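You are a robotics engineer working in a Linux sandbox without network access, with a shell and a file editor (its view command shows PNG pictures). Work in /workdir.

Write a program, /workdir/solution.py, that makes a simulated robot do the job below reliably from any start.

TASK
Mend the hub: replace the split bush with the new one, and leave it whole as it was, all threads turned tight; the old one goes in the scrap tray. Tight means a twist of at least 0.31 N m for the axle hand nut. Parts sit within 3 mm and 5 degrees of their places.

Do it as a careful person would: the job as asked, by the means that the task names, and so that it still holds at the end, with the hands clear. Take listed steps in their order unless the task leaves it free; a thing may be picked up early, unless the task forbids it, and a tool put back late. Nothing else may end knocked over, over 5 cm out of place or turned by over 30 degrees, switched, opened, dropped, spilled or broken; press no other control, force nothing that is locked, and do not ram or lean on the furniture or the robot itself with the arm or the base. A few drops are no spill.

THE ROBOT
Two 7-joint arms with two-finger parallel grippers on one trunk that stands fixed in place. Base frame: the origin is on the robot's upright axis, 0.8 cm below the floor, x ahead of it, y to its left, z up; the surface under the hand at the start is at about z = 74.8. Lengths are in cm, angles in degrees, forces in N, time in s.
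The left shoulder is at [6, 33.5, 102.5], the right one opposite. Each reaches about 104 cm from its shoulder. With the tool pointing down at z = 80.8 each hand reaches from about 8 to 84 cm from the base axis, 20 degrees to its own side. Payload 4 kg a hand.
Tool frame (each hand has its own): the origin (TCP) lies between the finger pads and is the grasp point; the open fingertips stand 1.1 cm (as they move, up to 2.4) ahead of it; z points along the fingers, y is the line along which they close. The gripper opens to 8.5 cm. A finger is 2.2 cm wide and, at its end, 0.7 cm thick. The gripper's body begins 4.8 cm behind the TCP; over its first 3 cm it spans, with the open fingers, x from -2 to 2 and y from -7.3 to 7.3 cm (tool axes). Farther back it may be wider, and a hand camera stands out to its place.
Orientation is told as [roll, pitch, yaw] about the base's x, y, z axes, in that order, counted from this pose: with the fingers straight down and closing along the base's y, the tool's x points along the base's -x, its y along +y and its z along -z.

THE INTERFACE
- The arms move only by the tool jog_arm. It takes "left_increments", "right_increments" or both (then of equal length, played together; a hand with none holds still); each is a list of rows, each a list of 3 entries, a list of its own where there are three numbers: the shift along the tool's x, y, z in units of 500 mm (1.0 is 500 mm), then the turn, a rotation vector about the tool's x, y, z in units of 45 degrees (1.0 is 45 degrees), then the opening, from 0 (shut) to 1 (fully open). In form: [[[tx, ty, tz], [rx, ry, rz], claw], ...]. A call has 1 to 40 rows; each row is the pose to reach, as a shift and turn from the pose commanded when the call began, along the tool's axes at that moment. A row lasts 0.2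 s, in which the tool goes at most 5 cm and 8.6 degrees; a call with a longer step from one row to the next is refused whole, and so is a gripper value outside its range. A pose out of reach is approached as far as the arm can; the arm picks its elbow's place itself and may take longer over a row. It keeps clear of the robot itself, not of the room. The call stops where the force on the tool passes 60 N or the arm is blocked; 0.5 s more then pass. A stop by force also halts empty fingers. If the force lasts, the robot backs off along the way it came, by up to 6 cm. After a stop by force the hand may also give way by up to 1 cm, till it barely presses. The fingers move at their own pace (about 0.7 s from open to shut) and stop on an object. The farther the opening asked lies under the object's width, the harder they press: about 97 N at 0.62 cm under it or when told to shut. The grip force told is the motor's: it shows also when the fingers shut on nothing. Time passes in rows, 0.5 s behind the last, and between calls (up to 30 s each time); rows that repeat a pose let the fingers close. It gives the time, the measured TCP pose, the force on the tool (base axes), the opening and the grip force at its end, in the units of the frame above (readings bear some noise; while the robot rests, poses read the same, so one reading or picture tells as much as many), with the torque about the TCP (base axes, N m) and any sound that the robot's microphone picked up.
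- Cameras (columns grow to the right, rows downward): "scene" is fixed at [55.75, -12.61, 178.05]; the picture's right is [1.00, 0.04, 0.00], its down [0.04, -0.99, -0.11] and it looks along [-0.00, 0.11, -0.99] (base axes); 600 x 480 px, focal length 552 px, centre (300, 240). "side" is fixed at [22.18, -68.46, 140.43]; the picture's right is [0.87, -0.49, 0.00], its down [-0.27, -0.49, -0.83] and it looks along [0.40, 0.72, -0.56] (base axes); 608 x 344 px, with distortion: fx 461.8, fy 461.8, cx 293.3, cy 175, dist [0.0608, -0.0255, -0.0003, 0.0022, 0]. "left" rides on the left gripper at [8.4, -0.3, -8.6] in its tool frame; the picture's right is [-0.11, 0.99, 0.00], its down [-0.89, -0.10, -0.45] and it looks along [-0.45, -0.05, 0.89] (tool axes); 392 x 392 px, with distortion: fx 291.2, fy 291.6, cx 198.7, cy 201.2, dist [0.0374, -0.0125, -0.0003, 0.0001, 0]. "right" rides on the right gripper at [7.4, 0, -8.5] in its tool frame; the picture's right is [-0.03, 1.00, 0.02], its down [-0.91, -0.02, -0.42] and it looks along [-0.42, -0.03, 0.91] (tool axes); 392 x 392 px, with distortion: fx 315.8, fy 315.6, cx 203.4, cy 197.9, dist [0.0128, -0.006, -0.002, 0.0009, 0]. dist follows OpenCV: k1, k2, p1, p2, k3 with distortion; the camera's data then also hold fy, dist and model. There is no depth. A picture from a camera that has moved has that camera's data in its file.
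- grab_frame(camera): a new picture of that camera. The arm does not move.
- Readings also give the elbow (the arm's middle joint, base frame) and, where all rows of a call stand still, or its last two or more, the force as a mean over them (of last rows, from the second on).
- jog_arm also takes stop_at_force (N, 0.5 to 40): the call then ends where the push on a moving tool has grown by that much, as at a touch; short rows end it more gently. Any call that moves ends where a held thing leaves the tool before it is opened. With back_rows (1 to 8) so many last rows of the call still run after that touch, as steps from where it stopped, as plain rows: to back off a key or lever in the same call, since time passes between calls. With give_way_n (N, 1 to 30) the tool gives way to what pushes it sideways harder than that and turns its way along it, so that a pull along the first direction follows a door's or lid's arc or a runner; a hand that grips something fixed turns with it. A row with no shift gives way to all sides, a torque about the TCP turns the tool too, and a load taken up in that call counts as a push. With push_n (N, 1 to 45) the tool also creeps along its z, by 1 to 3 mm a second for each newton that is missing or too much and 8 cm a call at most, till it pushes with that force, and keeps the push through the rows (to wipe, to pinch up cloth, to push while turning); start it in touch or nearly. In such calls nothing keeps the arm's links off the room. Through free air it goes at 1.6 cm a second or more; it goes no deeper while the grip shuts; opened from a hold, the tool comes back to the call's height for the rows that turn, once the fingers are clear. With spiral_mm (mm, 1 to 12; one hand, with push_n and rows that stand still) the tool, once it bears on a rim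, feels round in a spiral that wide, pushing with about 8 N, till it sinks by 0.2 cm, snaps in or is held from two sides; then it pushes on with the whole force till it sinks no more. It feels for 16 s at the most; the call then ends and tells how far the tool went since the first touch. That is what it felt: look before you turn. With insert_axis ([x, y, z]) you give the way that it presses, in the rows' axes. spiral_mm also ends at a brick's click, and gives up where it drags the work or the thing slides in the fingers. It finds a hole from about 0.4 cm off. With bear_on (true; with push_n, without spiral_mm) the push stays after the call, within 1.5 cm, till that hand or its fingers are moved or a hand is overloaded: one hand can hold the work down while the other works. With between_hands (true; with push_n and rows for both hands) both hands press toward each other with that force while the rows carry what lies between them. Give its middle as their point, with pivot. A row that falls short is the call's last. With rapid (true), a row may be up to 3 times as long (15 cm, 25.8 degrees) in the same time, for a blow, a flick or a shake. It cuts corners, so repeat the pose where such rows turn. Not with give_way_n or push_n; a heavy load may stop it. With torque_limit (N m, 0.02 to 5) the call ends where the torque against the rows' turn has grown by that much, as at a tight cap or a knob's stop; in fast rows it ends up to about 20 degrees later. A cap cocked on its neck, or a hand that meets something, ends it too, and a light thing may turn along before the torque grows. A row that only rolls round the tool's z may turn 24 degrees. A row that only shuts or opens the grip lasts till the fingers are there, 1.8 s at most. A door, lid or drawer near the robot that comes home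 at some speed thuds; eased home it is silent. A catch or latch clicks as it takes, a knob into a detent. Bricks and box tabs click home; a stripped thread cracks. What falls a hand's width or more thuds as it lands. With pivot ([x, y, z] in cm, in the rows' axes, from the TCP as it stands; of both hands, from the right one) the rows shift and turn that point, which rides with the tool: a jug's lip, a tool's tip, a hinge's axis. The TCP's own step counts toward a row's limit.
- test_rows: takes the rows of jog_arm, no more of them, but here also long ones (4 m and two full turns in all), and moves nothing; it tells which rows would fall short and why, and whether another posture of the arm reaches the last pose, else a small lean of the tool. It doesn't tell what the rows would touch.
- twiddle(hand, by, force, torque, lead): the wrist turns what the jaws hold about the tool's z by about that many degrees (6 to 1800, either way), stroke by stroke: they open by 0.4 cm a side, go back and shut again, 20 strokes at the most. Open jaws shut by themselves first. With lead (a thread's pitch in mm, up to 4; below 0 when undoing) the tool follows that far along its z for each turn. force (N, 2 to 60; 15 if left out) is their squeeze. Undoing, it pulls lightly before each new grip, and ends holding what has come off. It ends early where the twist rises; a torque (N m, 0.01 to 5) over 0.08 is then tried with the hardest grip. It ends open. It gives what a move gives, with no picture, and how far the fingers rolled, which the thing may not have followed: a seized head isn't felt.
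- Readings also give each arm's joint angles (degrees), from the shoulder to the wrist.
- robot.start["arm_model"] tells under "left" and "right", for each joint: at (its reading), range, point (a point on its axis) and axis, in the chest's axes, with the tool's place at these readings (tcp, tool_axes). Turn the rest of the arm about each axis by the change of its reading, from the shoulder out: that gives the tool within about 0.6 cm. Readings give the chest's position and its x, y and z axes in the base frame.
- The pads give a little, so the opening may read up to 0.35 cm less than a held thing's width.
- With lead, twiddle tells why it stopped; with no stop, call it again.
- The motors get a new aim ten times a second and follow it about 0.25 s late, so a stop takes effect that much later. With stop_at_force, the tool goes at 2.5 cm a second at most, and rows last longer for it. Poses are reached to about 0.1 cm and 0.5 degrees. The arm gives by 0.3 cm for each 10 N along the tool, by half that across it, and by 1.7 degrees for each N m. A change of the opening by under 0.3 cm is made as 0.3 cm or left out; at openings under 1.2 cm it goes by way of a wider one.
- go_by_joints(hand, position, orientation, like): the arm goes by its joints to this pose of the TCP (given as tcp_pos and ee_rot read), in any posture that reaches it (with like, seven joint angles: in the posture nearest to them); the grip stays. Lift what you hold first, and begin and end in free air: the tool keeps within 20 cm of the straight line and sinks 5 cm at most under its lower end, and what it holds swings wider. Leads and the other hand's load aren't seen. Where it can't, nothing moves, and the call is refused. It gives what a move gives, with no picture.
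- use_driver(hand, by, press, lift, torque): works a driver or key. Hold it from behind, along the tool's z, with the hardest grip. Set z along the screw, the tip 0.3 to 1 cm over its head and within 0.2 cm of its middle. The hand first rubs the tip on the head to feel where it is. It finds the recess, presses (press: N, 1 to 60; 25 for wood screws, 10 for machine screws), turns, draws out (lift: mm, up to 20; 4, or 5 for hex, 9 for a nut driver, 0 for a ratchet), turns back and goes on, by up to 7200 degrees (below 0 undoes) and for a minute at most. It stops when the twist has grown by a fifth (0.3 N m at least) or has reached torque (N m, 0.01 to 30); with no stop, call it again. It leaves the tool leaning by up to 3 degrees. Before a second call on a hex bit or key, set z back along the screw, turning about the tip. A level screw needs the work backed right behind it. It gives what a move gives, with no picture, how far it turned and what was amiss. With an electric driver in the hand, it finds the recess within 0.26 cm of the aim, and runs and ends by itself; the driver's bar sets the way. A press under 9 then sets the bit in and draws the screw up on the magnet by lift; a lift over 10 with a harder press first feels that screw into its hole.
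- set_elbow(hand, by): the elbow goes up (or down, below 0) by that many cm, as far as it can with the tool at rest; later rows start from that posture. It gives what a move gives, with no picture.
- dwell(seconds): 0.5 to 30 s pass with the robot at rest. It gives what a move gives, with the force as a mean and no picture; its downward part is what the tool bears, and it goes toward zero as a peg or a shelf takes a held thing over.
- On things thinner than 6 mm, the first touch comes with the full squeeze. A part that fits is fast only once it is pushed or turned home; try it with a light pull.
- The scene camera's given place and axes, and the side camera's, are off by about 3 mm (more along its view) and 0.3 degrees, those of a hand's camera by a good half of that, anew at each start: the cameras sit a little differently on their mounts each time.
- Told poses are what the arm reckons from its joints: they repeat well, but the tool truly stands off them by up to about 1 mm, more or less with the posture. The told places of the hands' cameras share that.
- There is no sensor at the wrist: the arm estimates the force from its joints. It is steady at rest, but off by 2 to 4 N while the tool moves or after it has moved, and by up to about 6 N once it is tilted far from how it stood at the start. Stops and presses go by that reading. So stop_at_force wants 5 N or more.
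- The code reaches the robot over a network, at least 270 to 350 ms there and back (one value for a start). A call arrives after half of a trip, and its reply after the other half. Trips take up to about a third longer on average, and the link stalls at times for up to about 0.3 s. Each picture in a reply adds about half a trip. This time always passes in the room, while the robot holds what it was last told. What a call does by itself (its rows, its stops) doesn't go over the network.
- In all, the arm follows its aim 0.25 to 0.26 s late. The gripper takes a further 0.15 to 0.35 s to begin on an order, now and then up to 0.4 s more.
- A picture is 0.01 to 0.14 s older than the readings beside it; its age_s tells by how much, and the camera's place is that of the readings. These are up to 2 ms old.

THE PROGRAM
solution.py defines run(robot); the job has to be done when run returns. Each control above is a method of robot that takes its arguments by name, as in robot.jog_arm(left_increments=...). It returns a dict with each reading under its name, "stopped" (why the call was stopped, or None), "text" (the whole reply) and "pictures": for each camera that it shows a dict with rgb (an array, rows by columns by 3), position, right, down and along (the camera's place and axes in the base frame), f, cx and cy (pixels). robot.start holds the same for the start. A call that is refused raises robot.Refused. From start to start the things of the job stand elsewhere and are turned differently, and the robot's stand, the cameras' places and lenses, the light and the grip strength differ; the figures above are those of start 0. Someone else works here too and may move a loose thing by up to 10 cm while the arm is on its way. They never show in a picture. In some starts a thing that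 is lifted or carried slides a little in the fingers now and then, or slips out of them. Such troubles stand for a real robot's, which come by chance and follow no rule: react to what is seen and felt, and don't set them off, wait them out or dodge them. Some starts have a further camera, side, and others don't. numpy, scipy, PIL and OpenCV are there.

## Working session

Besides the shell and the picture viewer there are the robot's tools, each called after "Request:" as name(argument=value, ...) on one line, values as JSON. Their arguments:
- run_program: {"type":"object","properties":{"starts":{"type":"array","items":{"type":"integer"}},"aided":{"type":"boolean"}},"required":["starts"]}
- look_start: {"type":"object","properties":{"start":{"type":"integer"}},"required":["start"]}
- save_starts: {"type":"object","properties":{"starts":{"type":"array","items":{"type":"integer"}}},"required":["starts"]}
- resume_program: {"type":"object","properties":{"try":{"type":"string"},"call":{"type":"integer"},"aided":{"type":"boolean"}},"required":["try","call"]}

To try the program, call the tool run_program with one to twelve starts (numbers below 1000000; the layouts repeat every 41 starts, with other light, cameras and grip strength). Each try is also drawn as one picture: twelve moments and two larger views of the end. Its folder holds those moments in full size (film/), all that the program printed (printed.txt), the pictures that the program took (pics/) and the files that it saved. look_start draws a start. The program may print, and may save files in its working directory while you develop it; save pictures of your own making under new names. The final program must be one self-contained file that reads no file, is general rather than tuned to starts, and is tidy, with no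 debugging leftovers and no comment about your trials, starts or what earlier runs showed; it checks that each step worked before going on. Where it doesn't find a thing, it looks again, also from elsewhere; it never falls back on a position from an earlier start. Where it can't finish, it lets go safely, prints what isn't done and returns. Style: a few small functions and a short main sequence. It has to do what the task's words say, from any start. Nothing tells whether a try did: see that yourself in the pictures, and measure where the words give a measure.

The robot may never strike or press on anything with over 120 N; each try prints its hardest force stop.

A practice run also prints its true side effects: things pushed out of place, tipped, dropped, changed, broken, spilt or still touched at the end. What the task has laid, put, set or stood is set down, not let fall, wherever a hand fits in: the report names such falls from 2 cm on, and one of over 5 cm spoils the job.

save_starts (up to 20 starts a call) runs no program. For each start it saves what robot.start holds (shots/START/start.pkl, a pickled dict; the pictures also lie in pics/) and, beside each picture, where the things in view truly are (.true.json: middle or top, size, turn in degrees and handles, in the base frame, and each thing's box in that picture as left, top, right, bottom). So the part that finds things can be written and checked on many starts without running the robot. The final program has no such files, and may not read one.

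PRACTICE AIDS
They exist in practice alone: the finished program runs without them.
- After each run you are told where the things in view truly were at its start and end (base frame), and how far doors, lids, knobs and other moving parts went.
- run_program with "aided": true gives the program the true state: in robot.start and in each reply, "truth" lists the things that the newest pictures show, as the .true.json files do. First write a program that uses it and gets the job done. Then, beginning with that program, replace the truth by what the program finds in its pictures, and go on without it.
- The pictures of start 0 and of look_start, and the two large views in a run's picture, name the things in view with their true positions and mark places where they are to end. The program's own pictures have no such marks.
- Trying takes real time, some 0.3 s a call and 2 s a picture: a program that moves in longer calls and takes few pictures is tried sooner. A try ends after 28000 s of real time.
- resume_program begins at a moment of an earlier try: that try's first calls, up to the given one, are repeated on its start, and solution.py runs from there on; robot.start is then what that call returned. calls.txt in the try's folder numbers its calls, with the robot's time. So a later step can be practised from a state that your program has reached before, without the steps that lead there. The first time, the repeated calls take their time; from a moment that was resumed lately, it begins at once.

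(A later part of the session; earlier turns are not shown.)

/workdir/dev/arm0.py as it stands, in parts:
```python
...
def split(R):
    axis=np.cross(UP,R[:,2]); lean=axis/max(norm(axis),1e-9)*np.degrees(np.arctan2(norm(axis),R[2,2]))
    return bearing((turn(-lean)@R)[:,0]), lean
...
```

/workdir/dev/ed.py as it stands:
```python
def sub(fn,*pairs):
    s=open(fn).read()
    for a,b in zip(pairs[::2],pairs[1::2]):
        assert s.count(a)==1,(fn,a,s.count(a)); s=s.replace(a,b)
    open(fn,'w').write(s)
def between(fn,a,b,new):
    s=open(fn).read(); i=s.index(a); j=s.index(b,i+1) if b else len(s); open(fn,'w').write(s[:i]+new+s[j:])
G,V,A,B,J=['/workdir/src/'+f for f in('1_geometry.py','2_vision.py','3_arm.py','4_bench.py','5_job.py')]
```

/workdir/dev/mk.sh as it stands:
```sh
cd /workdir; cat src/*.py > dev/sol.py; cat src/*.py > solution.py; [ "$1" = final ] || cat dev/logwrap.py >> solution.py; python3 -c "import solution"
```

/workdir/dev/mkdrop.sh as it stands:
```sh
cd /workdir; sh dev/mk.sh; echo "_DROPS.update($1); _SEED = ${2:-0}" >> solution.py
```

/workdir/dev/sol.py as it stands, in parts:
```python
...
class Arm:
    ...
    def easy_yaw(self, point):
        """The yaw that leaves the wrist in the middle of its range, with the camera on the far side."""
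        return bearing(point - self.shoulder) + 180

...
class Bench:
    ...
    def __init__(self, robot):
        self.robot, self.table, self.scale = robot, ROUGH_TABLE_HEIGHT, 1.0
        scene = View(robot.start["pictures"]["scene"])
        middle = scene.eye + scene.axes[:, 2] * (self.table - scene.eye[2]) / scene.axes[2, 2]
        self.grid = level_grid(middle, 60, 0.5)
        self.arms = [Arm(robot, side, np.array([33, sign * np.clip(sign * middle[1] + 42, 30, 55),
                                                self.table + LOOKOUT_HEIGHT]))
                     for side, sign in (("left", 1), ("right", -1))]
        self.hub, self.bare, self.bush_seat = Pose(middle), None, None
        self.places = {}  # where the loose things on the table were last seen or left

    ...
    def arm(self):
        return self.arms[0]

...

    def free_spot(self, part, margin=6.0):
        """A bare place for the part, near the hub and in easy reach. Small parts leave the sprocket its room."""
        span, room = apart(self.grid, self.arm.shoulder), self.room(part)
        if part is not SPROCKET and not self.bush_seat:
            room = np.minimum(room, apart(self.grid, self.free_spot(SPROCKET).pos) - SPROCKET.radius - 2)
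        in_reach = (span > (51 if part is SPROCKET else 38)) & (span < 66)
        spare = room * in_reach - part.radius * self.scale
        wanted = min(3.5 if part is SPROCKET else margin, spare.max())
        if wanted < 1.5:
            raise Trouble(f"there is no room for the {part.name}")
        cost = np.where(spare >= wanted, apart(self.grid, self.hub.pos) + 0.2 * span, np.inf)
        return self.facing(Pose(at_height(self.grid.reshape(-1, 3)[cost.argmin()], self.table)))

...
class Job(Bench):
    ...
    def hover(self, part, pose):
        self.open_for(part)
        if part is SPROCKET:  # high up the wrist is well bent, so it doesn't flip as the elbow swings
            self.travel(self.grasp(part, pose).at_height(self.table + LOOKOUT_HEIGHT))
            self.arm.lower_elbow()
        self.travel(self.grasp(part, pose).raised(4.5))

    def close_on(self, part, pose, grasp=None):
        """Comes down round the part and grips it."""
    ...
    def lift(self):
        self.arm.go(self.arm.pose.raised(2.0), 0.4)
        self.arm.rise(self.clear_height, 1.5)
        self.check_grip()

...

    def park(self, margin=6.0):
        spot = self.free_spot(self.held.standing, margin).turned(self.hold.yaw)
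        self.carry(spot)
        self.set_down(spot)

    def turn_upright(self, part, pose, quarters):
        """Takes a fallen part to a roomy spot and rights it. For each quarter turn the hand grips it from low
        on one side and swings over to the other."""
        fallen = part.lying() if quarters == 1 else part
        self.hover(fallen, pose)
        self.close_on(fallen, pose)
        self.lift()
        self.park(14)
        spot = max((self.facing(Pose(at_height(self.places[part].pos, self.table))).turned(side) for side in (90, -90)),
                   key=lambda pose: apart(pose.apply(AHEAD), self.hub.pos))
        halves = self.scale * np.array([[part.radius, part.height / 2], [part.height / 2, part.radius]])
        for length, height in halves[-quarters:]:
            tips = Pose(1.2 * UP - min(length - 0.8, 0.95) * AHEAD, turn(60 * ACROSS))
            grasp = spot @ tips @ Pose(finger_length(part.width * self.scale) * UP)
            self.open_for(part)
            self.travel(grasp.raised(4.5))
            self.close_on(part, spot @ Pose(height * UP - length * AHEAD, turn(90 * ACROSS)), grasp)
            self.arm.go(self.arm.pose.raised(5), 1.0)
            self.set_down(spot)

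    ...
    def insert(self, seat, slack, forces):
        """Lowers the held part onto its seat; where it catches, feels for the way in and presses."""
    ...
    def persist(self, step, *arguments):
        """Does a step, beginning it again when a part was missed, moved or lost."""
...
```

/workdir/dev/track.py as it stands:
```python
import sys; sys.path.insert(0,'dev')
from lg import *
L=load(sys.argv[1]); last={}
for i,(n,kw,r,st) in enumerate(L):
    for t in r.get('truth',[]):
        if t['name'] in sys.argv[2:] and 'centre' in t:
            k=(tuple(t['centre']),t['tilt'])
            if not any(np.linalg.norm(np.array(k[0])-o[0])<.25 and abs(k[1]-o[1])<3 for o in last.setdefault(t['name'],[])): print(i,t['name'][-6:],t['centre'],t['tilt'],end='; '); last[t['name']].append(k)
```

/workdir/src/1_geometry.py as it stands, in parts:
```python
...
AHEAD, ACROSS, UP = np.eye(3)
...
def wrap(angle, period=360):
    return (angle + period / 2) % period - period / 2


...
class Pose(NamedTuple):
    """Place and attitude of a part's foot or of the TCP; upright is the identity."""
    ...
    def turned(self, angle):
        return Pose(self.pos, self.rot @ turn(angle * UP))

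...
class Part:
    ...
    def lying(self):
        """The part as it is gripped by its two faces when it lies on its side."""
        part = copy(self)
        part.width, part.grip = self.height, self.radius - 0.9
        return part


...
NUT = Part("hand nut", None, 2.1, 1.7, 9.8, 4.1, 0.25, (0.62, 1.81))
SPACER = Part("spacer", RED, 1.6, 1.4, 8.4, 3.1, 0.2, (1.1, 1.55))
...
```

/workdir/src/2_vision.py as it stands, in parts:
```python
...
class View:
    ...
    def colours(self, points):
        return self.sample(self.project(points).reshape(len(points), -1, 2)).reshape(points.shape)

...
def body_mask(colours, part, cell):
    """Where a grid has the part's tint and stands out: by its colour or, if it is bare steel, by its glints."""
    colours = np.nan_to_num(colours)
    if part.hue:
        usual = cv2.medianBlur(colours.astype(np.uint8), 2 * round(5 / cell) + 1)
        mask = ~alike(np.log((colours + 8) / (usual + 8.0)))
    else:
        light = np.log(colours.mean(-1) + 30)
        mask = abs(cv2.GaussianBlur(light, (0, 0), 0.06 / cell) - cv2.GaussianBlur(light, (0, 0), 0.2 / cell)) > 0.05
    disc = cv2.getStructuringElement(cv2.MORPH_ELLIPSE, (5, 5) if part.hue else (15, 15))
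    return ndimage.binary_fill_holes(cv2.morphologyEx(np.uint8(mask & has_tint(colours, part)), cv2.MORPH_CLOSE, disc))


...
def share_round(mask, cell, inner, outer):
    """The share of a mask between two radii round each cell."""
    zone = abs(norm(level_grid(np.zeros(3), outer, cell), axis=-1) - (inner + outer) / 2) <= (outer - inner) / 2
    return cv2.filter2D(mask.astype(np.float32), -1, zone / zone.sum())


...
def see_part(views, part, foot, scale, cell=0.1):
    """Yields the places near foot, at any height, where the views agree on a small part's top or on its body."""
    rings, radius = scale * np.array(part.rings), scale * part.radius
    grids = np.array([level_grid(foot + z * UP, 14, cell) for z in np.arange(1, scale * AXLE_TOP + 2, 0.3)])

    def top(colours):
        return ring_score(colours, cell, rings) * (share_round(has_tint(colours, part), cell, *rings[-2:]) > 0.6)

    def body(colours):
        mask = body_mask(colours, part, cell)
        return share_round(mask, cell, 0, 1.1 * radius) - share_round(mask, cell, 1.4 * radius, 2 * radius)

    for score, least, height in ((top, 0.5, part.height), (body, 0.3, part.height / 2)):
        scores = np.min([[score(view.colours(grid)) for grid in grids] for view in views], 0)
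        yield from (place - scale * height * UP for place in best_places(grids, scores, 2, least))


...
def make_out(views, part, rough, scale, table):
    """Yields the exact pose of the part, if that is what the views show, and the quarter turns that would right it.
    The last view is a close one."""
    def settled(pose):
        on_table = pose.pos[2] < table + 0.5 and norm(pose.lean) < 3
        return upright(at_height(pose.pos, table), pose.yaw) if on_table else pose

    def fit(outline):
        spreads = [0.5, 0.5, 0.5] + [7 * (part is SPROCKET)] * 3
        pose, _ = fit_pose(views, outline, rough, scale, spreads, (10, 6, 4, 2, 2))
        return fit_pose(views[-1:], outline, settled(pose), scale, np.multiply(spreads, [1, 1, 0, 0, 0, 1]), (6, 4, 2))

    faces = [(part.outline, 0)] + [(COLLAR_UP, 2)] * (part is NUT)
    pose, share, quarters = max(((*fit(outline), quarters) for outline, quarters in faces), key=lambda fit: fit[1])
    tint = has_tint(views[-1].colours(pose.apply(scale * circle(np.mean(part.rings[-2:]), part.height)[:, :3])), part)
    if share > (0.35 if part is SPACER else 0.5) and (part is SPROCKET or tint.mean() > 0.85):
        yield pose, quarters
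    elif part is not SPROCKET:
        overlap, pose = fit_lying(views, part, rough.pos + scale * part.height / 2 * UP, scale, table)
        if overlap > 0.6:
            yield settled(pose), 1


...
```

View /workdir/pics/m.png

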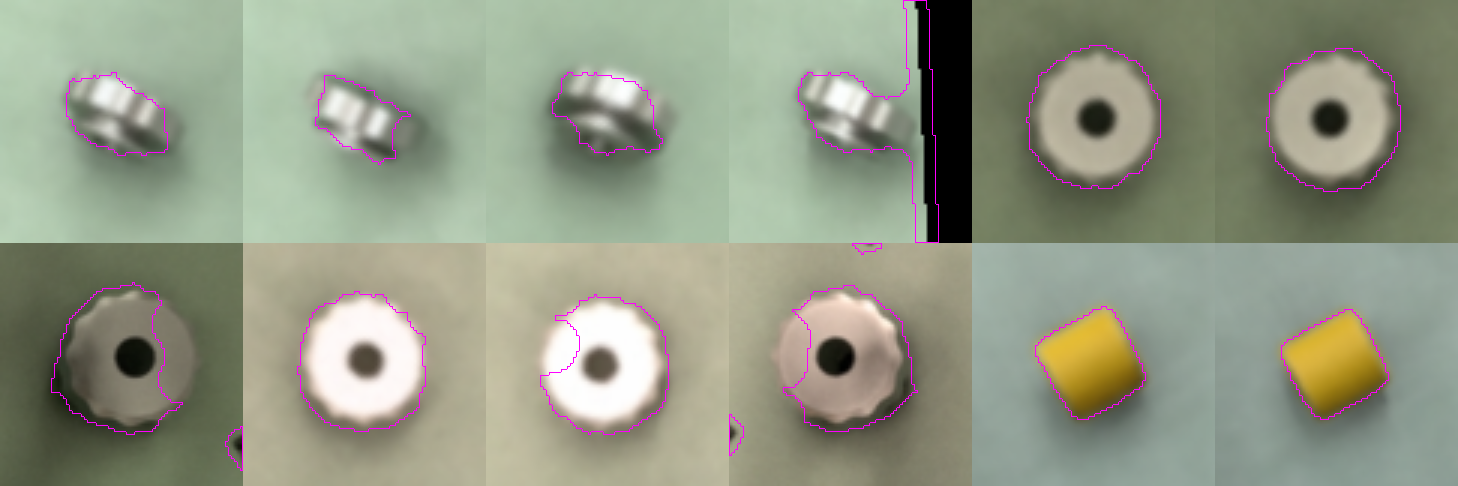

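```bash
cd /workdir && cat > /tmp/e.py <<'E'
import sys; sys.path.insert(0,'dev')
from ed import *
sub(V,"""    colours = np.nan_to_num(colours)
    if part.hue:
        usual = cv2.medianBlur(colours.astype(np.uint8),""","""    if part.hue:
        usual = cv2.medianBlur(np.uint8(np.nan_to_num(colours)),""",
"0.2 / cell)) > 0.05","0.2 / cell)) > 0.04",
"""        return share_round(mask, cell, 0, 1.1 * radius) - share_round(mask, cell, 1.4 * radius, 2 * radius)
""","""        core, whole, around = (share_round(mask, cell, *radius * np.array(zone)) for zone in ((0, 0.6), (0, 1.1), (1.4, 2)))
        return (core + whole) / 2 - 2 * around
""","(body, 0.3,","(body, 0.35,",
"""    if share > (0.35 if part is SPACER else 0.5) and""","""    if share > {SPACER: 0.35, NUT: 0.6}.get(part, 0.45) and""",
"if overlap > 0.6:","if overlap > (0.7 if part.hue else 0.5):")
E
python3 /tmp/e.py && sh dev/mk.sh && python3 dev/e14.py 020_start15:nut:85,87 020_start15:nut:89,91 020_start15:nut:139,141 019_start15:nut:313,318 | cut -c1-200
cat > dev/b.py <<'E'
def body(job):
    job.persist(job.remove_nut)
E
python3 dev/probe.py 020_start15 66 dev/b.py
```

```text
020_start15:nut:85,87 ([48.8, 4.9, 76.3], 64.0, 90)
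  peaks []
  peaks [([48.8, 4.7, 75.5], 0.67), ([50.1, 6.3, 80.6], 0.25)]
  t 4.7
   [48.8  4.7 74.7] lying 0.7 [48.72  4.77 74.4 ] 65 -> [(array([48.71,  4.99, 74.22]), 2)]
020_start15:nut:89,91 ([48.8, 4.9, 76.3], 64.0, 90)
  peaks []
  peaks [([48.4, 4.8, 75.8], 0.7), ([60.1, -4.3, 75.5], 0.6), ([53.0, -5.9, 76.1], 0.49), ([50.0, 3.6, 84.2], 0.33)]
  t 4.5
   [48.4  4.8 75. ] lying 0.66 [48.64  4.92 74.29] -105 -> [(array([48.63,  4.93, 74.22]), 1)]
   [60.1 -4.3 74.7] lying 0.49 [59.75 -4.74 76.31] 24 -> []
020_start15:nut:139,141 ([48.8, 4.9, 76.3], 64.0, 90)
  peaks [([65.5, -11.6, 86.9], 0.47)]
  peaks [([60.0, -16.9, 75.2], 0.45)]
  t 4.4
   [ 60.  -16.9  74.4] lying 0.42 [ 60.54 -17.79  74.27] 37 -> []
019_start15:nut:313,318 None
  peaks [([52.3, -21.1, 75.2], 0.79)]
  peaks [([52.6, -20.9, 75.2], 0.96), ([54.5, -20.2, 78.2], 0.69), ([56.3, -18.8, 85.7], 0.52), ([54.0, -17.9, 83.6], 0.41)]
  t 4.7
   [ 52.3 -21.1  73.5] lying 0.76 [ 53.33 -20.65  74.28] 115 -> [(array([ 52.55, -21.02,  74.22]), 2)]
   [ 52.6 -20.9  74.4] lying 0.75 [ 53.31 -20.68  74.25] 114 -> [(array([ 52.55, -21.02,  74.22]), 2)]
   [ 54.5 -20.2  77.4] lying 0.68 [ 53.34 -20.69  74.31] 116 -> [(array([ 53.34, -20.69,  74.22]), 1)]
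```

Request:
resume_program(try="020_start15", call=66, aided=true)

```text
start 15: the program ran to its end; ended at 605 s after 106 calls; force stops 0; side effects: none; picture: runs/021_start15/film.png
truly, at the start (base frame, cm): bush middle [52.8, -5.9, 75.5], turned 146.0 degrees; pinned sprocket middle [65.6, -11.4, 80.3], turned -87.0 degrees; axle spacer middle [65.6, -11.3, 83.3], turned -87.0 degrees; axle hand nut middle [65.6, -11.3, 85.2], turned -155.0 degrees; cush scrap top [63.5, 2.8, 74.6], turned -78.0 degrees; scrap tray middle [63.5, 2.8, 75.7], turned -78.0 degrees
truly, at the end (base frame, cm): bush middle [52.8, -5.9, 75.5], turned 146.0 degrees; pinned sprocket middle [65.6, -11.4, 80.3], turned -87.0 degrees; axle spacer middle [65.6, -11.3, 83.3], turned -87.0 degrees; axle hand nut middle [48.4, -14.6, 75.1], turned -140.0 degrees; cush scrap top [63.5, 2.8, 74.6], turned -78.0 degrees; scrap tray middle [63.5, 2.8, 75.7], turned -78.0 degrees
@ 43 arm did not get where it was sent: . @ 65 slip. @ 78 @ 82 arm did not get where it was sent: . cpu 19 calls 107 presses []
```

```bash
cd /workdir && python3 dev/lg.py 021_start15 18 100 j| grep -v 'room PIC' | cut -c1-190; python3 dev/track.py 021_start15 'axle hand nut'
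```

```text
== 021_start15 right scale 1.003 table 74.22
19 373 oks>hover>open_for>set_opening 49.33,5.72,108.2 R -0.1,0.1,-78.1 F 1,1.7,-0.9 w 5.4   27.3,45.3,-45.5,40.9,31.1,101.9,46
20 376 up>close_looks>hover>travel>go 48.88,4.82,93.81 R 0,0.2,-138.5 F 1,0.5,0.2 w 5.4   26.1,44.1,-31.4,67.1,22.2,74.2,-14.5
21 382 >close_looks>hover>travel>feel 48.71,4.74,81.87 R 0,0.2,-138.4 F 1.7,0.4,2 w 5.4   26.3,51.6,-29.3,76.4,26.7,58.6,-18.5
22 emove>take>pick_up>close_looks PIC ri 48.97,4.82,74.67 ln 0,0 sh 0.43
23 385 ght>hover>open_for>set_opening 48.74,4.75,81.91 R -0.3,-0.2,-138.4 F 1.3,0.5,2.2 w 3.01   26.1,51.9,-29.5,75.8,26.4,59.2,-18
24 387 n_upright>hover>travel>rise>go 48.72,4.82,93.76 R -0.3,-0.1,-138.4 F 0.6,0.8,-0.1 w 3.01   25.6,44.4,-32.6,67,22.7,74.7,-14.8
25 392 p>turn_upright>hover>travel>go 48.9,4.83,93.68 R -0.1,0,61.7 F 1.2,1,0.3 w 3.01   44,40.4,5.3,67.9,-3.5,71.8,-157.2
26 398 turn_upright>hover>travel>feel 48.95,4.92,82.36 R -0.1,0,61.3 F -0.1,0.9,1.3 w 3.01   44.4,47.7,5.7,76.2,-5,56.4,-156.5
27 399 ck_up>turn_upright>close_on>go 48.96,4.95,80.79 R -0.1,0,61.8 F -0.8,0.6,1.2 w 3.01   44.4,49,5.6,76.8,-5.1,54.4,-155.9
28 401 _up>turn_upright>close_on>feel 48.87,4.92,77.84 R -0.1,0,61.3 F -0.1,0.6,1 w 3.01   43.7,51.4,4.3,77.9,-4.2,50.8,-157
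29 404 n_upright>close_on>set_opening 48.87,4.93,77.85 R -0.1,0,61.3 F -0.2,0.6,1.1 w 1.73   43.7,51.4,4.3,77.9,-4.3,50.9,-157
30 406 e>pick_up>turn_upright>lift>go 48.89,4.9,79.8 R -0.1,0,61.3 F 0.3,1,-1.7 w 1.73   43.8,49.7,4.6,77.4,-4.3,53.1,-157
31 409 k_up>turn_upright>lift>rise>go 48.91,4.96,93.8 R -0.1,0,61.3 F 0.7,1.6,-2 w 1.73   44.6,40.5,6.4,67.5,-4.2,72.2,-157.2
34 416 _up>turn_upright>park>carry>go 45.76,20.31,92.43 R -0.2,-0.2,-126.7 F 1.6,1.8,-0.4 w 1.73   45.3,59.5,-29.4,36.2,24.8,88.3,-8.9
35 418 >turn_upright>park>set_down>go 45.85,20.29,82.82 R -0.1,0.2,-126.3 F 0.4,1.5,-1.6 w 1.73   43.8,63,-27.9,47,25.6,74.4,-10.9
36 423 urn_upright>park>set_down>feel 45.84,20.36,77.84 R -0.1,0.1,-126.7 F 0.3,0.6,1.5 w 1.73 the force on the tool changed by as much as w  44,66.2,-26.7,49.2,26,69,-12
37 425 n>release>open_for>set_opening 45.84,20.38,77.84 R -0.1,0.1,-126.7 F 0.3,0.8,1.1 w 3.04   44,66.2,-26.7,49.2,26,69,-12
38 427 right>park>set_down>release>go 45.79,20.34,82.87 R -0.1,0.2,-126.7 F 0.6,0.1,-0.7 w 3.04   44.2,62.9,-27,46.8,24.8,74.4,-11
39 429 n_upright>open_for>set_opening 45.8,20.34,82.85 R -0.1,0.1,-126.7 F 0.6,0.1,-0.8 w 5.44   44.2,62.9,-27,46.8,24.8,74.4,-11
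40 431 up>turn_upright>travel>rise>go 45.81,20.32,93.78 R -0.1,0.2,-126.8 F 0.1,0.6,-0.1 w 5.44   46.2,58.5,-27,34.9,22.7,89.4,-8
41 433 pick_up>turn_upright>travel>go 45.6,20.44,93.77 R 6.5,1.1,-136.5 F 1.4,2.2,0.5 w 5.44   50.7,58.4,-22.1,34.3,25.2,90.4,-19.6
42 434 pick_up>turn_upright>travel>go 45.61,20.44,93.79 R 6.5,1.1,-136.5 F 1.4,2.3,0.5 w 5.44   50.7,58.4,-22.1,34.3,25.2,90.4,-19.6
43 435 pick_up>turn_upright>travel>go 45.61,20.43,93.78 R 6.5,1.1,-136.5 F 1.4,2.2,0.5 w 5.44   50.7,58.4,-22.1,34.3,25.2,90.4,-19.6
44 442 stand_by>let_go>go_aside>go 33.02,-52.17,107.83 R -0.1,-0.2,143.6 F 0.2,1.9,0 w 5.44   -22,2.9,14.5,97.7,-0.8,79.8,0.2
45 443 stand_by>unwind 33.01,-52.18,107.86 R 0,-0.1,143.6 F 0.5,2,0.4 w 5.44   -22,2.8,14.5,97.7,-0.7,79.7,0.2
46 449 looks>search>look_at>travel>go 44.87,19.1,108.32 R -2.3,1.2,173.3 F 0.4,0.6,-1.1 w 5.44   52.6,58.2,-13.7,4.8,12.9,114.5,-60.6
47 _up>close_looks>search>look_at PIC ri
48 455 looks>search>look_at>travel>go 44.87,19.19,108.24 R 2.5,1.4,-66.3 F -0.3,1.2,0.2 w 5.44   52.1,57.3,-18.9,7.4,17.7,112.8,58.9
49 _up>close_looks>search>look_at PIC ri
51 463 up>close_looks>hover>travel>go 45.63,20.28,93.82 R 0.1,0.1,-126.6 F -1.2,1.1,1 w 5.44   50,56.8,-12.3,35.6,10.3,88.2,-3.6
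52 469 >close_looks>hover>travel>feel 45.54,20.27,81.55 R 0.1,0,-126.5 F 1.2,1.4,0.5 w 5.44   49.2,61.5,-11.6,48.5,10.9,70.8,-5
53 emove>take>pick_up>close_looks PIC ri 45.24,19.97,73.71 ln 0,0 sh 0.44
54 472 ght>hover>open_for>set_opening 45.54,20.28,81.58 R 0.1,0.1,-126.5 F 1.3,1.3,0.4 w 3.04   49.2,61.4,-11.6,48.5,10.9,70.8,-5
55 474 n_upright>hover>travel>rise>go 45.61,20.26,93.77 R 0.1,0.1,-126.5 F 0.8,0.6,-0.4 w 3.04   50.1,56.7,-11.8,35.9,9.9,87.9,-3.4
56 480 p>turn_upright>hover>travel>go 45.82,20.38,93.78 R 0.1,0.1,53.1 F 0.1,-0.5,0.8 w 3.04   43.8,60.9,-39.7,33.6,33.9,92,168.6
57 486 turn_upright>hover>travel>feel 45.84,20.38,82.26 R 0.1,0.1,53.5 F 0.9,2.1,0.8 w 3.04   41.2,65.8,-38.3,46.1,35.4,76.8,165
58 487 ck_up>turn_upright>close_on>go 45.88,20.43,80.86 R 0.1,0.1,53 F 1,0.7,0.2 w 3.04   41.2,66.7,-37.9,46.7,35.6,75.3,164.3
59 490 _up>turn_upright>close_on>feel 45.84,20.34,77.77 R -0.3,-0.2,53.5 F 1,0.5,1.5 w 3.04   41,68.4,-37.2,49.1,36.7,71.3,163.6
60 492 n_upright>close_on>set_opening 45.84,20.36,77.8 R -0.3,-0.2,53.5 F 1.1,0.5,1.6 w 1.67   41,68.4,-37.2,49.1,36.7,71.4,163.6
61 494 e>pick_up>turn_upright>lift>go 45.85,20.36,79.75 R -0.2,-0.2,53.5 F 1.2,-0.1,0.2 w 1.67   41.1,67,-37.6,48.2,36.1,73.4,164.1
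62 497 k_up>turn_upright>lift>rise>go 45.88,20.39,93.83 R -0.3,-0.2,53.5 F -0.5,1.7,-0.7 w 1.67   43.9,60.5,-38.8,34.2,33.3,91.4,169
65 501 _up>turn_upright>park>carry>go 45.84,20.38,93.35 R 0.1,0.2,1.1 F -0.4,0.5,0 w 0.0 the held thing left the tool; the commanded p  45.3,59.5,-30.9,34.6,26.1,89.8,118.8
66 502 stand_by 45.85,20.37,93.36 R 0.1,0.2,1.2 F -0.3,0.5,0 w 0.0   45.3,59.5,-31,34.6,26.1,89.8,118.9
67 505 stand_by>let_go>set_opening 45.85,20.37,93.36 R 0.1,0.2,1.2 F -0.3,0.5,0.1 w 1.28   45.3,59.5,-31,34.6,26.1,89.8,118.9
68 506 and_by>let_go>go_aside>rise>go 45.84,20.37,93.7 R 0.1,0.2,1.2 F 0.8,1.5,-1.5 w 1.28   45.4,59.4,-31,34.1,26.1,90.4,119.1
69 513 stand_by>let_go>go_aside>go 32.83,-52.19,108.04 R -0.3,0,143.6 F -0.2,2.2,0.3 w 1.28   -16.7,2.3,20.4,97.9,-1.1,79.9,0.9
70 515 stand_by>unwind 32.85,-52.15,108.05 R -0.3,0.1,143.7 F -0.2,2.2,0.3 w 1.28   -16.6,2.3,20.4,97.9,-1.1,79.8,0.9
71 521 looks>search>look_at>travel>go 44.92,19.05,108.26 R -2.3,1.3,173.4 F 1.4,0.6,0.8 w 1.28   52.3,57.6,-15.2,6.5,14.2,113.5,-60.7
72 _up>close_looks>search>look_at PIC ri
73 527 looks>search>look_at>travel>go 44.95,19.11,108.25 R 2.2,1.6,-66.8 F 0.9,1.8,0.2 w 1.28   52.3,58.2,-17.5,5.2,16.4,114.1,59
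74 _up>close_looks>search>look_at PIC ri
75 531 oks>hover>open_for>set_opening 44.96,19.1,108.24 R 2.2,1.6,-66.9 F 0.8,1.7,0.3 w 5.44   52.3,58.2,-17.5,5.2,16.4,114.1,59
76 534 up>close_looks>hover>travel>go 46.5,28.33,95.46 R 1,7.6,-116.5 F -0.1,0.3,2 w 5.44   55.6,67.7,-13.8,8.9,13.4,96,5.8
77 535 up>close_looks>hover>travel>go 46.47,28.36,95.37 R 1.1,7.5,-116.4 F 0.5,0,1.1 w 5.44   55.6,67.8,-13.8,8.8,13.4,96,5.8
78 536 up>close_looks>hover>travel>go 46.47,28.36,95.37 R 1.1,7.5,-116.4 F 0.5,0,1.1 w 5.44   55.6,67.8,-13.8,8.8,13.4,96,5.8
79 emove>take>pick_up>close_looks PIC ri 46.7,29.27,74.22 ln 0,0 sh 0.86
80 538 emove>take>pick_up>close_on>go 46.47,28.36,95.37 R 1.1,7.5,-116.4 F 0.5,0.1,1.2 w 5.44   55.6,67.8,-13.8,8.8,13.4,96,5.8
81 539 emove>take>pick_up>close_on>go 46.47,28.36,95.37 R 1.1,7.5,-116.4 F 0.5,0,1.2 w 5.44   55.6,67.8,-13.8,8.8,13.4,96,5.8
82 540 emove>take>pick_up>close_on>go 46.47,28.36,95.37 R 1.1,7.5,-116.4 F 0.6,0,1.1 w 5.44   55.6,67.8,-13.8,8.8,13.4,96,5.8
83 547 stand_by>let_go>go_aside>go 32.91,-52.27,107.81 R -0.4,0,143.8 F 0.9,2.9,1.7 w 5.44   -14,2.6,23.4,98.2,-1.4,79.5,1.5
84 548 stand_by>unwind 32.92,-52.24,107.82 R -0.3,0,143.8 F 0.8,2.9,1.7 w 5.44   -14,2.5,23.4,98.2,-1.3,79.5,1.4
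85 555 looks>search>look_at>travel>go 43.59,24.82,108.26 R -8.3,4.9,176.5 F -0.1,0.4,0.6 w 5.44   56,57.8,-16.1,7,15.3,105.9,-61.1
86 _up>close_looks>search>look_at PIC ri
87 560 looks>search>look_at>travel>go 44.33,22.74,106.36 R 1.4,7.2,-69 F 38.5,14.1,17.6 w 5.44   53,62.4,-20.2,-0.1,14.4,112.7,55.4
88 562 looks>search>look_at>travel>go 44.03,24.14,107 R 5.8,5.4,-63.5 F 0.6,0.5,-0.3 w 5.44 the arm was blocked (hand on the other arm);   54.9,60.2,-18.6,3.7,16.1,108.5,59.4
89 _up>close_looks>search>look_at PIC ri
90 568 up>close_looks>hover>travel>go 47.4,29.68,93.97 R 1.9,9.2,-121.7 F -0.2,0.3,0.7 w 5.44   57.1,72.3,-13.3,1.1,15,97.3,1.2
91 569 up>close_looks>hover>travel>go 46.72,29.33,93.77 R 0.1,8,-122.9 F 0.1,0.6,-1.3 w 5.44   56.5,71.8,-14.1,2.6,14.1,97.6,-0.1
92 575 >close_looks>hover>travel>feel 46.72,29.43,81.09 R -0.1,3.2,-122.9 F 0.1,2,1.2 w 5.44   56.4,81.1,-11.2,4,11,91.8,-0.1
93 emove>take>pick_up>close_looks PIC ri 46.68,29.23,74.22 ln 0,0 sh 0.97
94 577 emove>take>pick_up>close_on>go 46.66,29.17,79.67 R -0.2,2.3,-123.4 F 1,0.6,1.2 w 5.44   56.4,82.3,-10,3.6,9.8,91.8,-0.5
95 580 ove>take>pick_up>close_on>feel 46.7,29.24,76.67 R 0.1,2,-122.9 F 1.3,0.5,1.9 w 5.44   56.7,84.1,-2.8,4.7,3,89.3,0.2
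96 582 e>pick_up>close_on>set_opening 46.69,29.23,76.66 R 0.2,2,-122.9 F 1.2,0.5,1.9 w 4.12   56.7,84.1,-2.8,4.7,3,89.3,0.2
97 _nut>remove>take>pick_up>plumb PIC ri 46.63,29.2,74.22 ln 0,0 sh 0.96
98 584 ut>remove>take>pick_up>lift>go 46.68,29.25,78.71 R 0.2,2.3,-122.9 F 1.4,0.1,-0.9 w 4.12   56.8,83.1,-0.7,3,0.8,91.6,0.3
99 588 move>take>pick_up>lift>rise>go 46.69,29.25,93.74 R 0.3,7.9,-122.8 F 0.4,1.1,0.9 w 4.12   56.8,70.9,-0.3,4.1,0.5,97.1,0.4
0 nd nut [48.8, 4.9, 76.3] 90; 30 nd nut [48.9, 4.9, 78.2] 90; 31 nd nut [48.9, 4.9, 92.2] 90; 34 nd nut [45.7, 20.3, 90.8] 90; 35 nd nut [45.8, 20.3, 81.2] 90; 36 nd nut [45.8, 20.4, 76.3] 90; 61 nd nut [45.9, 20.4, 78.2] 90; 62 nd nut [45.9, 20.4, 92.3] 90; 65 nd nut [46.3, 29.1, 75.4] 13; 66 nd nut [46.8, 29.3, 75.1] 0; 98 nd nut [46.7, 29.4, 77.1] 0; 99 nd nut [46.8, 29.5, 92.2] 6; 102 nd nut [48.3, -14.7, 89.6] 0; 103 nd nut [48.3, -14.6, 80.0] 0; 104 nd nut [48.5, -14.6, 75.1] 0; 
```

```bash
cd /workdir && python3 - <<'E'
import glob,cv2,numpy as np
fs=sorted(glob.glob('shots/*/pics/*side.png'),key=lambda f:int(f.split('/')[1]))[:20]
T=[]
for f in fs:
    im=cv2.resize(cv2.imread(f),(304,172),interpolation=cv2.INTER_AREA); cv2.putText(im,f.split('/')[1],(3,14),0,.5,(255,0,255),1); T.append(im)
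T+=[T[0]*0]*(-len(T)%4); cv2.imwrite('pics/m.png',np.vstack([np.hstack(T[k:k+4]) for k in range(0,len(T),4)]))
E
```

```text
(no output)
```

View /workdir/pics/m.png

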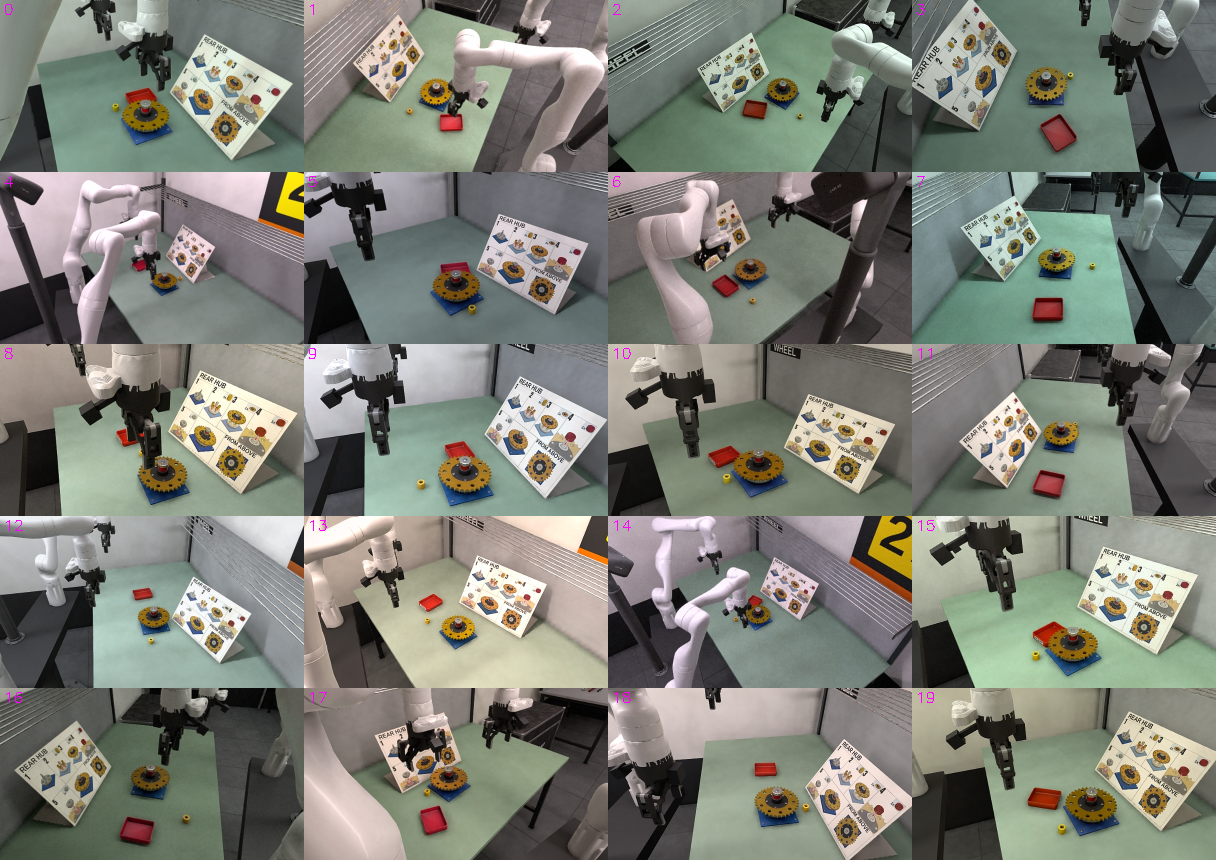

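```bash
cd /workdir && cat > /tmp/e.py <<'E'
import sys; sys.path.insert(0,'dev')
from ed import *
sub(B,"np.array([33, sign","np.array([26, sign",
"def free_spot(self, part, margin=6.0):","def free_spot(self, part, margin=6, farthest=66):","& (span < 66)","& (span < farthest)")
sub(J,'''    def park(self, margin=6.0):
        spot = self.free_spot(self.held.standing, margin).turned(self.hold.yaw)
''','''    def park(self, spot=None):
        spot = (spot or self.free_spot(self.held.standing)).turned(self.hold.yaw)
''')
between(J,"        fallen = part.lying()","        halves =",'''        fallen = part.lying() if quarters == 1 else part
        pose = pose.turned(180 * (abs(wrap(pose.yaw - self.arm.easy_yaw(pose.pos))) > 121))
        self.hover(fallen, pose)
        self.close_on(fallen, pose)
        self.lift()
        outward = -90 * np.sign(self.arm.shoulder[1])
        spot = self.free_spot(part, 14, 58).turned(outward) @ Pose(-4 * AHEAD)
        self.park(spot.turned(-outward))
''')
E
python3 /tmp/e.py && sh dev/mk.sh && python3 dev/probe.py 020_start15 66 dev/b.py
```

```text
(no output)
```

Request:
resume_program(try="020_start15", call=66, aided=true)

```text
start 15: the program ran to its end; ended at 655 s after 122 calls; force stops 0; side effects: none; picture: runs/022_start15/film.png
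truly, at the start (base frame, cm): bush middle [52.8, -5.9, 75.5], turned 146.0 degrees; pinned sprocket middle [65.6, -11.4, 80.3], turned -87.0 degrees; axle spacer middle [65.6, -11.3, 83.3], turned -87.0 degrees; axle hand nut middle [65.6, -11.3, 85.2], turned -155.0 degrees; cush scrap top [63.5, 2.8, 74.6], turned -78.0 degrees; scrap tray middle [63.5, 2.8, 75.7], turned -78.0 degrees
truly, at the end (base frame, cm): bush middle [52.8, -5.9, 75.5], turned 146.0 degrees; pinned sprocket middle [65.6, -11.4, 80.3], turned -87.0 degrees; axle spacer middle [65.6, -11.3, 83.3], turned -87.0 degrees; axle hand nut middle [48.4, -14.6, 75.1], turned 36.0 degrees; cush scrap top [63.5, 2.8, 74.6], turned -78.0 degrees; scrap tray middle [63.5, 2.8, 75.7], turned -78.0 degrees
@ 50 hand nut had fallen over. @ 98 hand nut had fallen over. cpu 15 calls 123 presses []
```

```bash
cd /workdir && python3 dev/lg.py 022_start15 34 56 j| grep -v 'room PIC' | cut -c1-170; python3 dev/track.py 022_start15 'axle hand nut'
```

```text
== 022_start15 right scale 1.003 table 74.22
34 412 _up>turn_upright>park>carry>go 47.91,-49.05,92.46 R 0.6,0.1,153 F 0.6,1.2,-0.4 w 1.67   -41.4,29.5,-30.9,95.9,17.8,59.5,-22.3
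35 414 >turn_upright>park>set_down>go 48.08,-48.93,82.77 R 0.4,0.3,153.6 F -0.3,0.7,0 w 1.67   -37.7,37.7,-25.7,102.8,22.9,44.4,-26.3
36 419 urn_upright>park>set_down>feel 48.22,-49.09,77.82 R 0.1,0.3,153.3 F 0.8,0.7,1.2 w 1.67 the force on the tool changed by as much as w  -36.4,43.1,-23.5,104.5,26.8,3
37 421 n>release>open_for>set_opening 48.09,-49.11,77.82 R 0.1,0.3,153.3 F 1.4,1.7,0.4 w 3.04   -36.5,43,-23.5,104.7,26.8,37.6,-29.6
38 423 right>park>set_down>release>go 48.17,-49.09,82.86 R 0.1,0.3,153.3 F 1,0.9,-1.3 w 3.04   -38.5,37.8,-26.4,102.6,23.1,44.6,-26.5
39 425 n_upright>open_for>set_opening 48.16,-49.08,82.84 R 0.1,0.3,153.3 F 1.1,0.9,-1.3 w 5.44   -38.4,37.9,-26.4,102.6,23.1,44.6,-26.5
40 427 up>turn_upright>travel>rise>go 48.11,-49.06,93.73 R 0.1,0.3,153.3 F 0.5,0.2,0 w 5.44   -42.2,28.7,-31.7,94.5,17,61.2,-21.2
41 433 pick_up>turn_upright>travel>go 47.3,-50.74,93.8 R -0.2,59.9,-116.8 F -0.7,1.3,-0.2 w 5.44   -90.6,72.6,-76.9,90.9,9.9,64,89.9
42 439 ck_up>turn_upright>travel>feel 47.23,-50.73,80.93 R -0.4,59.9,-117 F -0.6,-0.3,2.4 w 5.44   -89.2,84.6,-69.2,91.3,17.9,57.2,96.4
43 440 ck_up>turn_upright>close_on>go 47.21,-50.77,79.51 R 0.6,60.2,-116.1 F -0.4,0.2,2 w 5.44   -89.2,86.2,-68.5,91,18.7,56.6,97.8
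44 442 _up>turn_upright>close_on>feel 47.21,-50.76,76.55 R -0.2,59.9,-116.8 F -1.7,0,2 w 5.44   -88.5,88.7,-66.5,89.8,20,55.7,99.2
45 445 n_upright>close_on>set_opening 47.21,-50.78,76.57 R -0.2,59.9,-116.9 F -1.6,0,2.1 w 4.03   -88.5,88.7,-66.5,89.8,20,55.7,99.2
46 447 e>take>pick_up>turn_upright>go 47.2,-50.71,81.57 R -0.2,59.8,-116.8 F -0.9,-0.3,-2 w 4.03   -89.3,83.7,-69.3,91.6,17.2,57.2,96.4
47 451 ck_up>turn_upright>set_down>go 48.21,-48.97,81.97 R 0,-30.1,-117.2 F 0.4,1.7,-1.5 w 4.03   -18.6,47.3,-25.9,95.5,49.1,68.3,30.1
48 456 _up>turn_upright>set_down>feel 48.12,-48.84,76.96 R -0.1,-30.1,-116.6 F 0,1.5,1.7 w 4.03 the force on the tool changed by as much as w  -17.6,52.5,-24.6,96.7,52.8,
49 458 n>release>open_for>set_opening 48.12,-48.85,76.96 R -0.1,-30,-116.6 F 0,1.3,1.3 w 5.44   -17.6,52.5,-24.5,96.7,52.8,63.8,25.6
50 460 rn_upright>set_down>release>go 48.11,-48.88,81.98 R 0,-30,-116.7 F 0.9,1,-1 w 5.44   -18.7,47.1,-26.3,95.9,49.3,68.2,30.1
51 462 and_by>let_go>go_aside>rise>go 48.01,-48.89,93.78 R -0.1,-30,-116.7 F 1.2,1.5,0.3 w 5.44   -21.3,36.6,-30.3,89.7,42.8,80.9,40.8
52 467 stand_by>let_go>go_aside>go 26.02,-52.27,107.9 R -0.2,0.2,135.2 F 2.8,0.7,-1 w 5.44   -52.6,-4.3,-7.5,104.5,-0.8,79.6,0.5
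53 469 stand_by>unwind 26.03,-52.28,107.88 R -0.2,0.2,135.3 F 1.2,1.3,0.2 w 5.44   -24.4,-5.2,18,105.2,1.5,79.6,-2.7
54 472 looks>search>look_at>travel>go 48.05,-49.02,108.23 R -0.1,0.1,98.5 F -0.1,1.2,-0.1 w 5.44   -9.8,18.9,16.4,77.2,-5.3,84.4,-55.6
55 _up>close_looks>search>look_at PIC ri
56 477 looks>search>look_at>travel>go 47.92,-49.15,108.28 R -0.1,0.2,-141.8 F 0.4,0.2,0.5 w 5.44   -24.6,19.1,-4.7,76.5,1.3,84.4,58.2
0 nd nut [48.8, 4.9, 76.3] 90; 30 nd nut [48.8, 4.9, 78.3] 90; 31 nd nut [48.8, 5.0, 92.2] 90; 34 nd nut [47.9, -49.0, 90.9] 90; 35 nd nut [48.1, -48.9, 81.2] 90; 36 nd nut [48.2, -49.1, 76.3] 90; 47 nd nut [48.0, -49.3, 80.1] 180; 48 nd nut [48.0, -49.1, 75.1] 180; 68 nd nut [47.9, -49.1, 77.1] 180; 69 nd nut [47.9, -49.2, 92.1] 180; 72 nd nut [48.2, -49.1, 89.6] 180; 95 nd nut [48.1, -49.2, 80.1] 1; 96 nd nut [48.0, -49.3, 75.1] 0; 114 nd nut [48.0, -49.2, 77.1] 0; 115 nd nut [48.0, -49.2, 92.1] 0; 118 nd nut [48.5, -14.6, 89.5] 0; 119 nd nut [48.4, -14.6, 80.1] 0; 120 nd nut [48.5, -14.6, 75.1] 0; 
```

```bash
cd /workdir && sh dev/mkdrop.sh "{'hand nut':.5,'spacer':.5,'new bush':1,'split bush':.6,'sprocket':.35}" 1 && tail -1 solution.py
```

```text
_DROPS.update({'hand nut':.5,'spacer':.5,'new bush':1,'split bush':.6,'sprocket':.35}); _SEED = 1
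```

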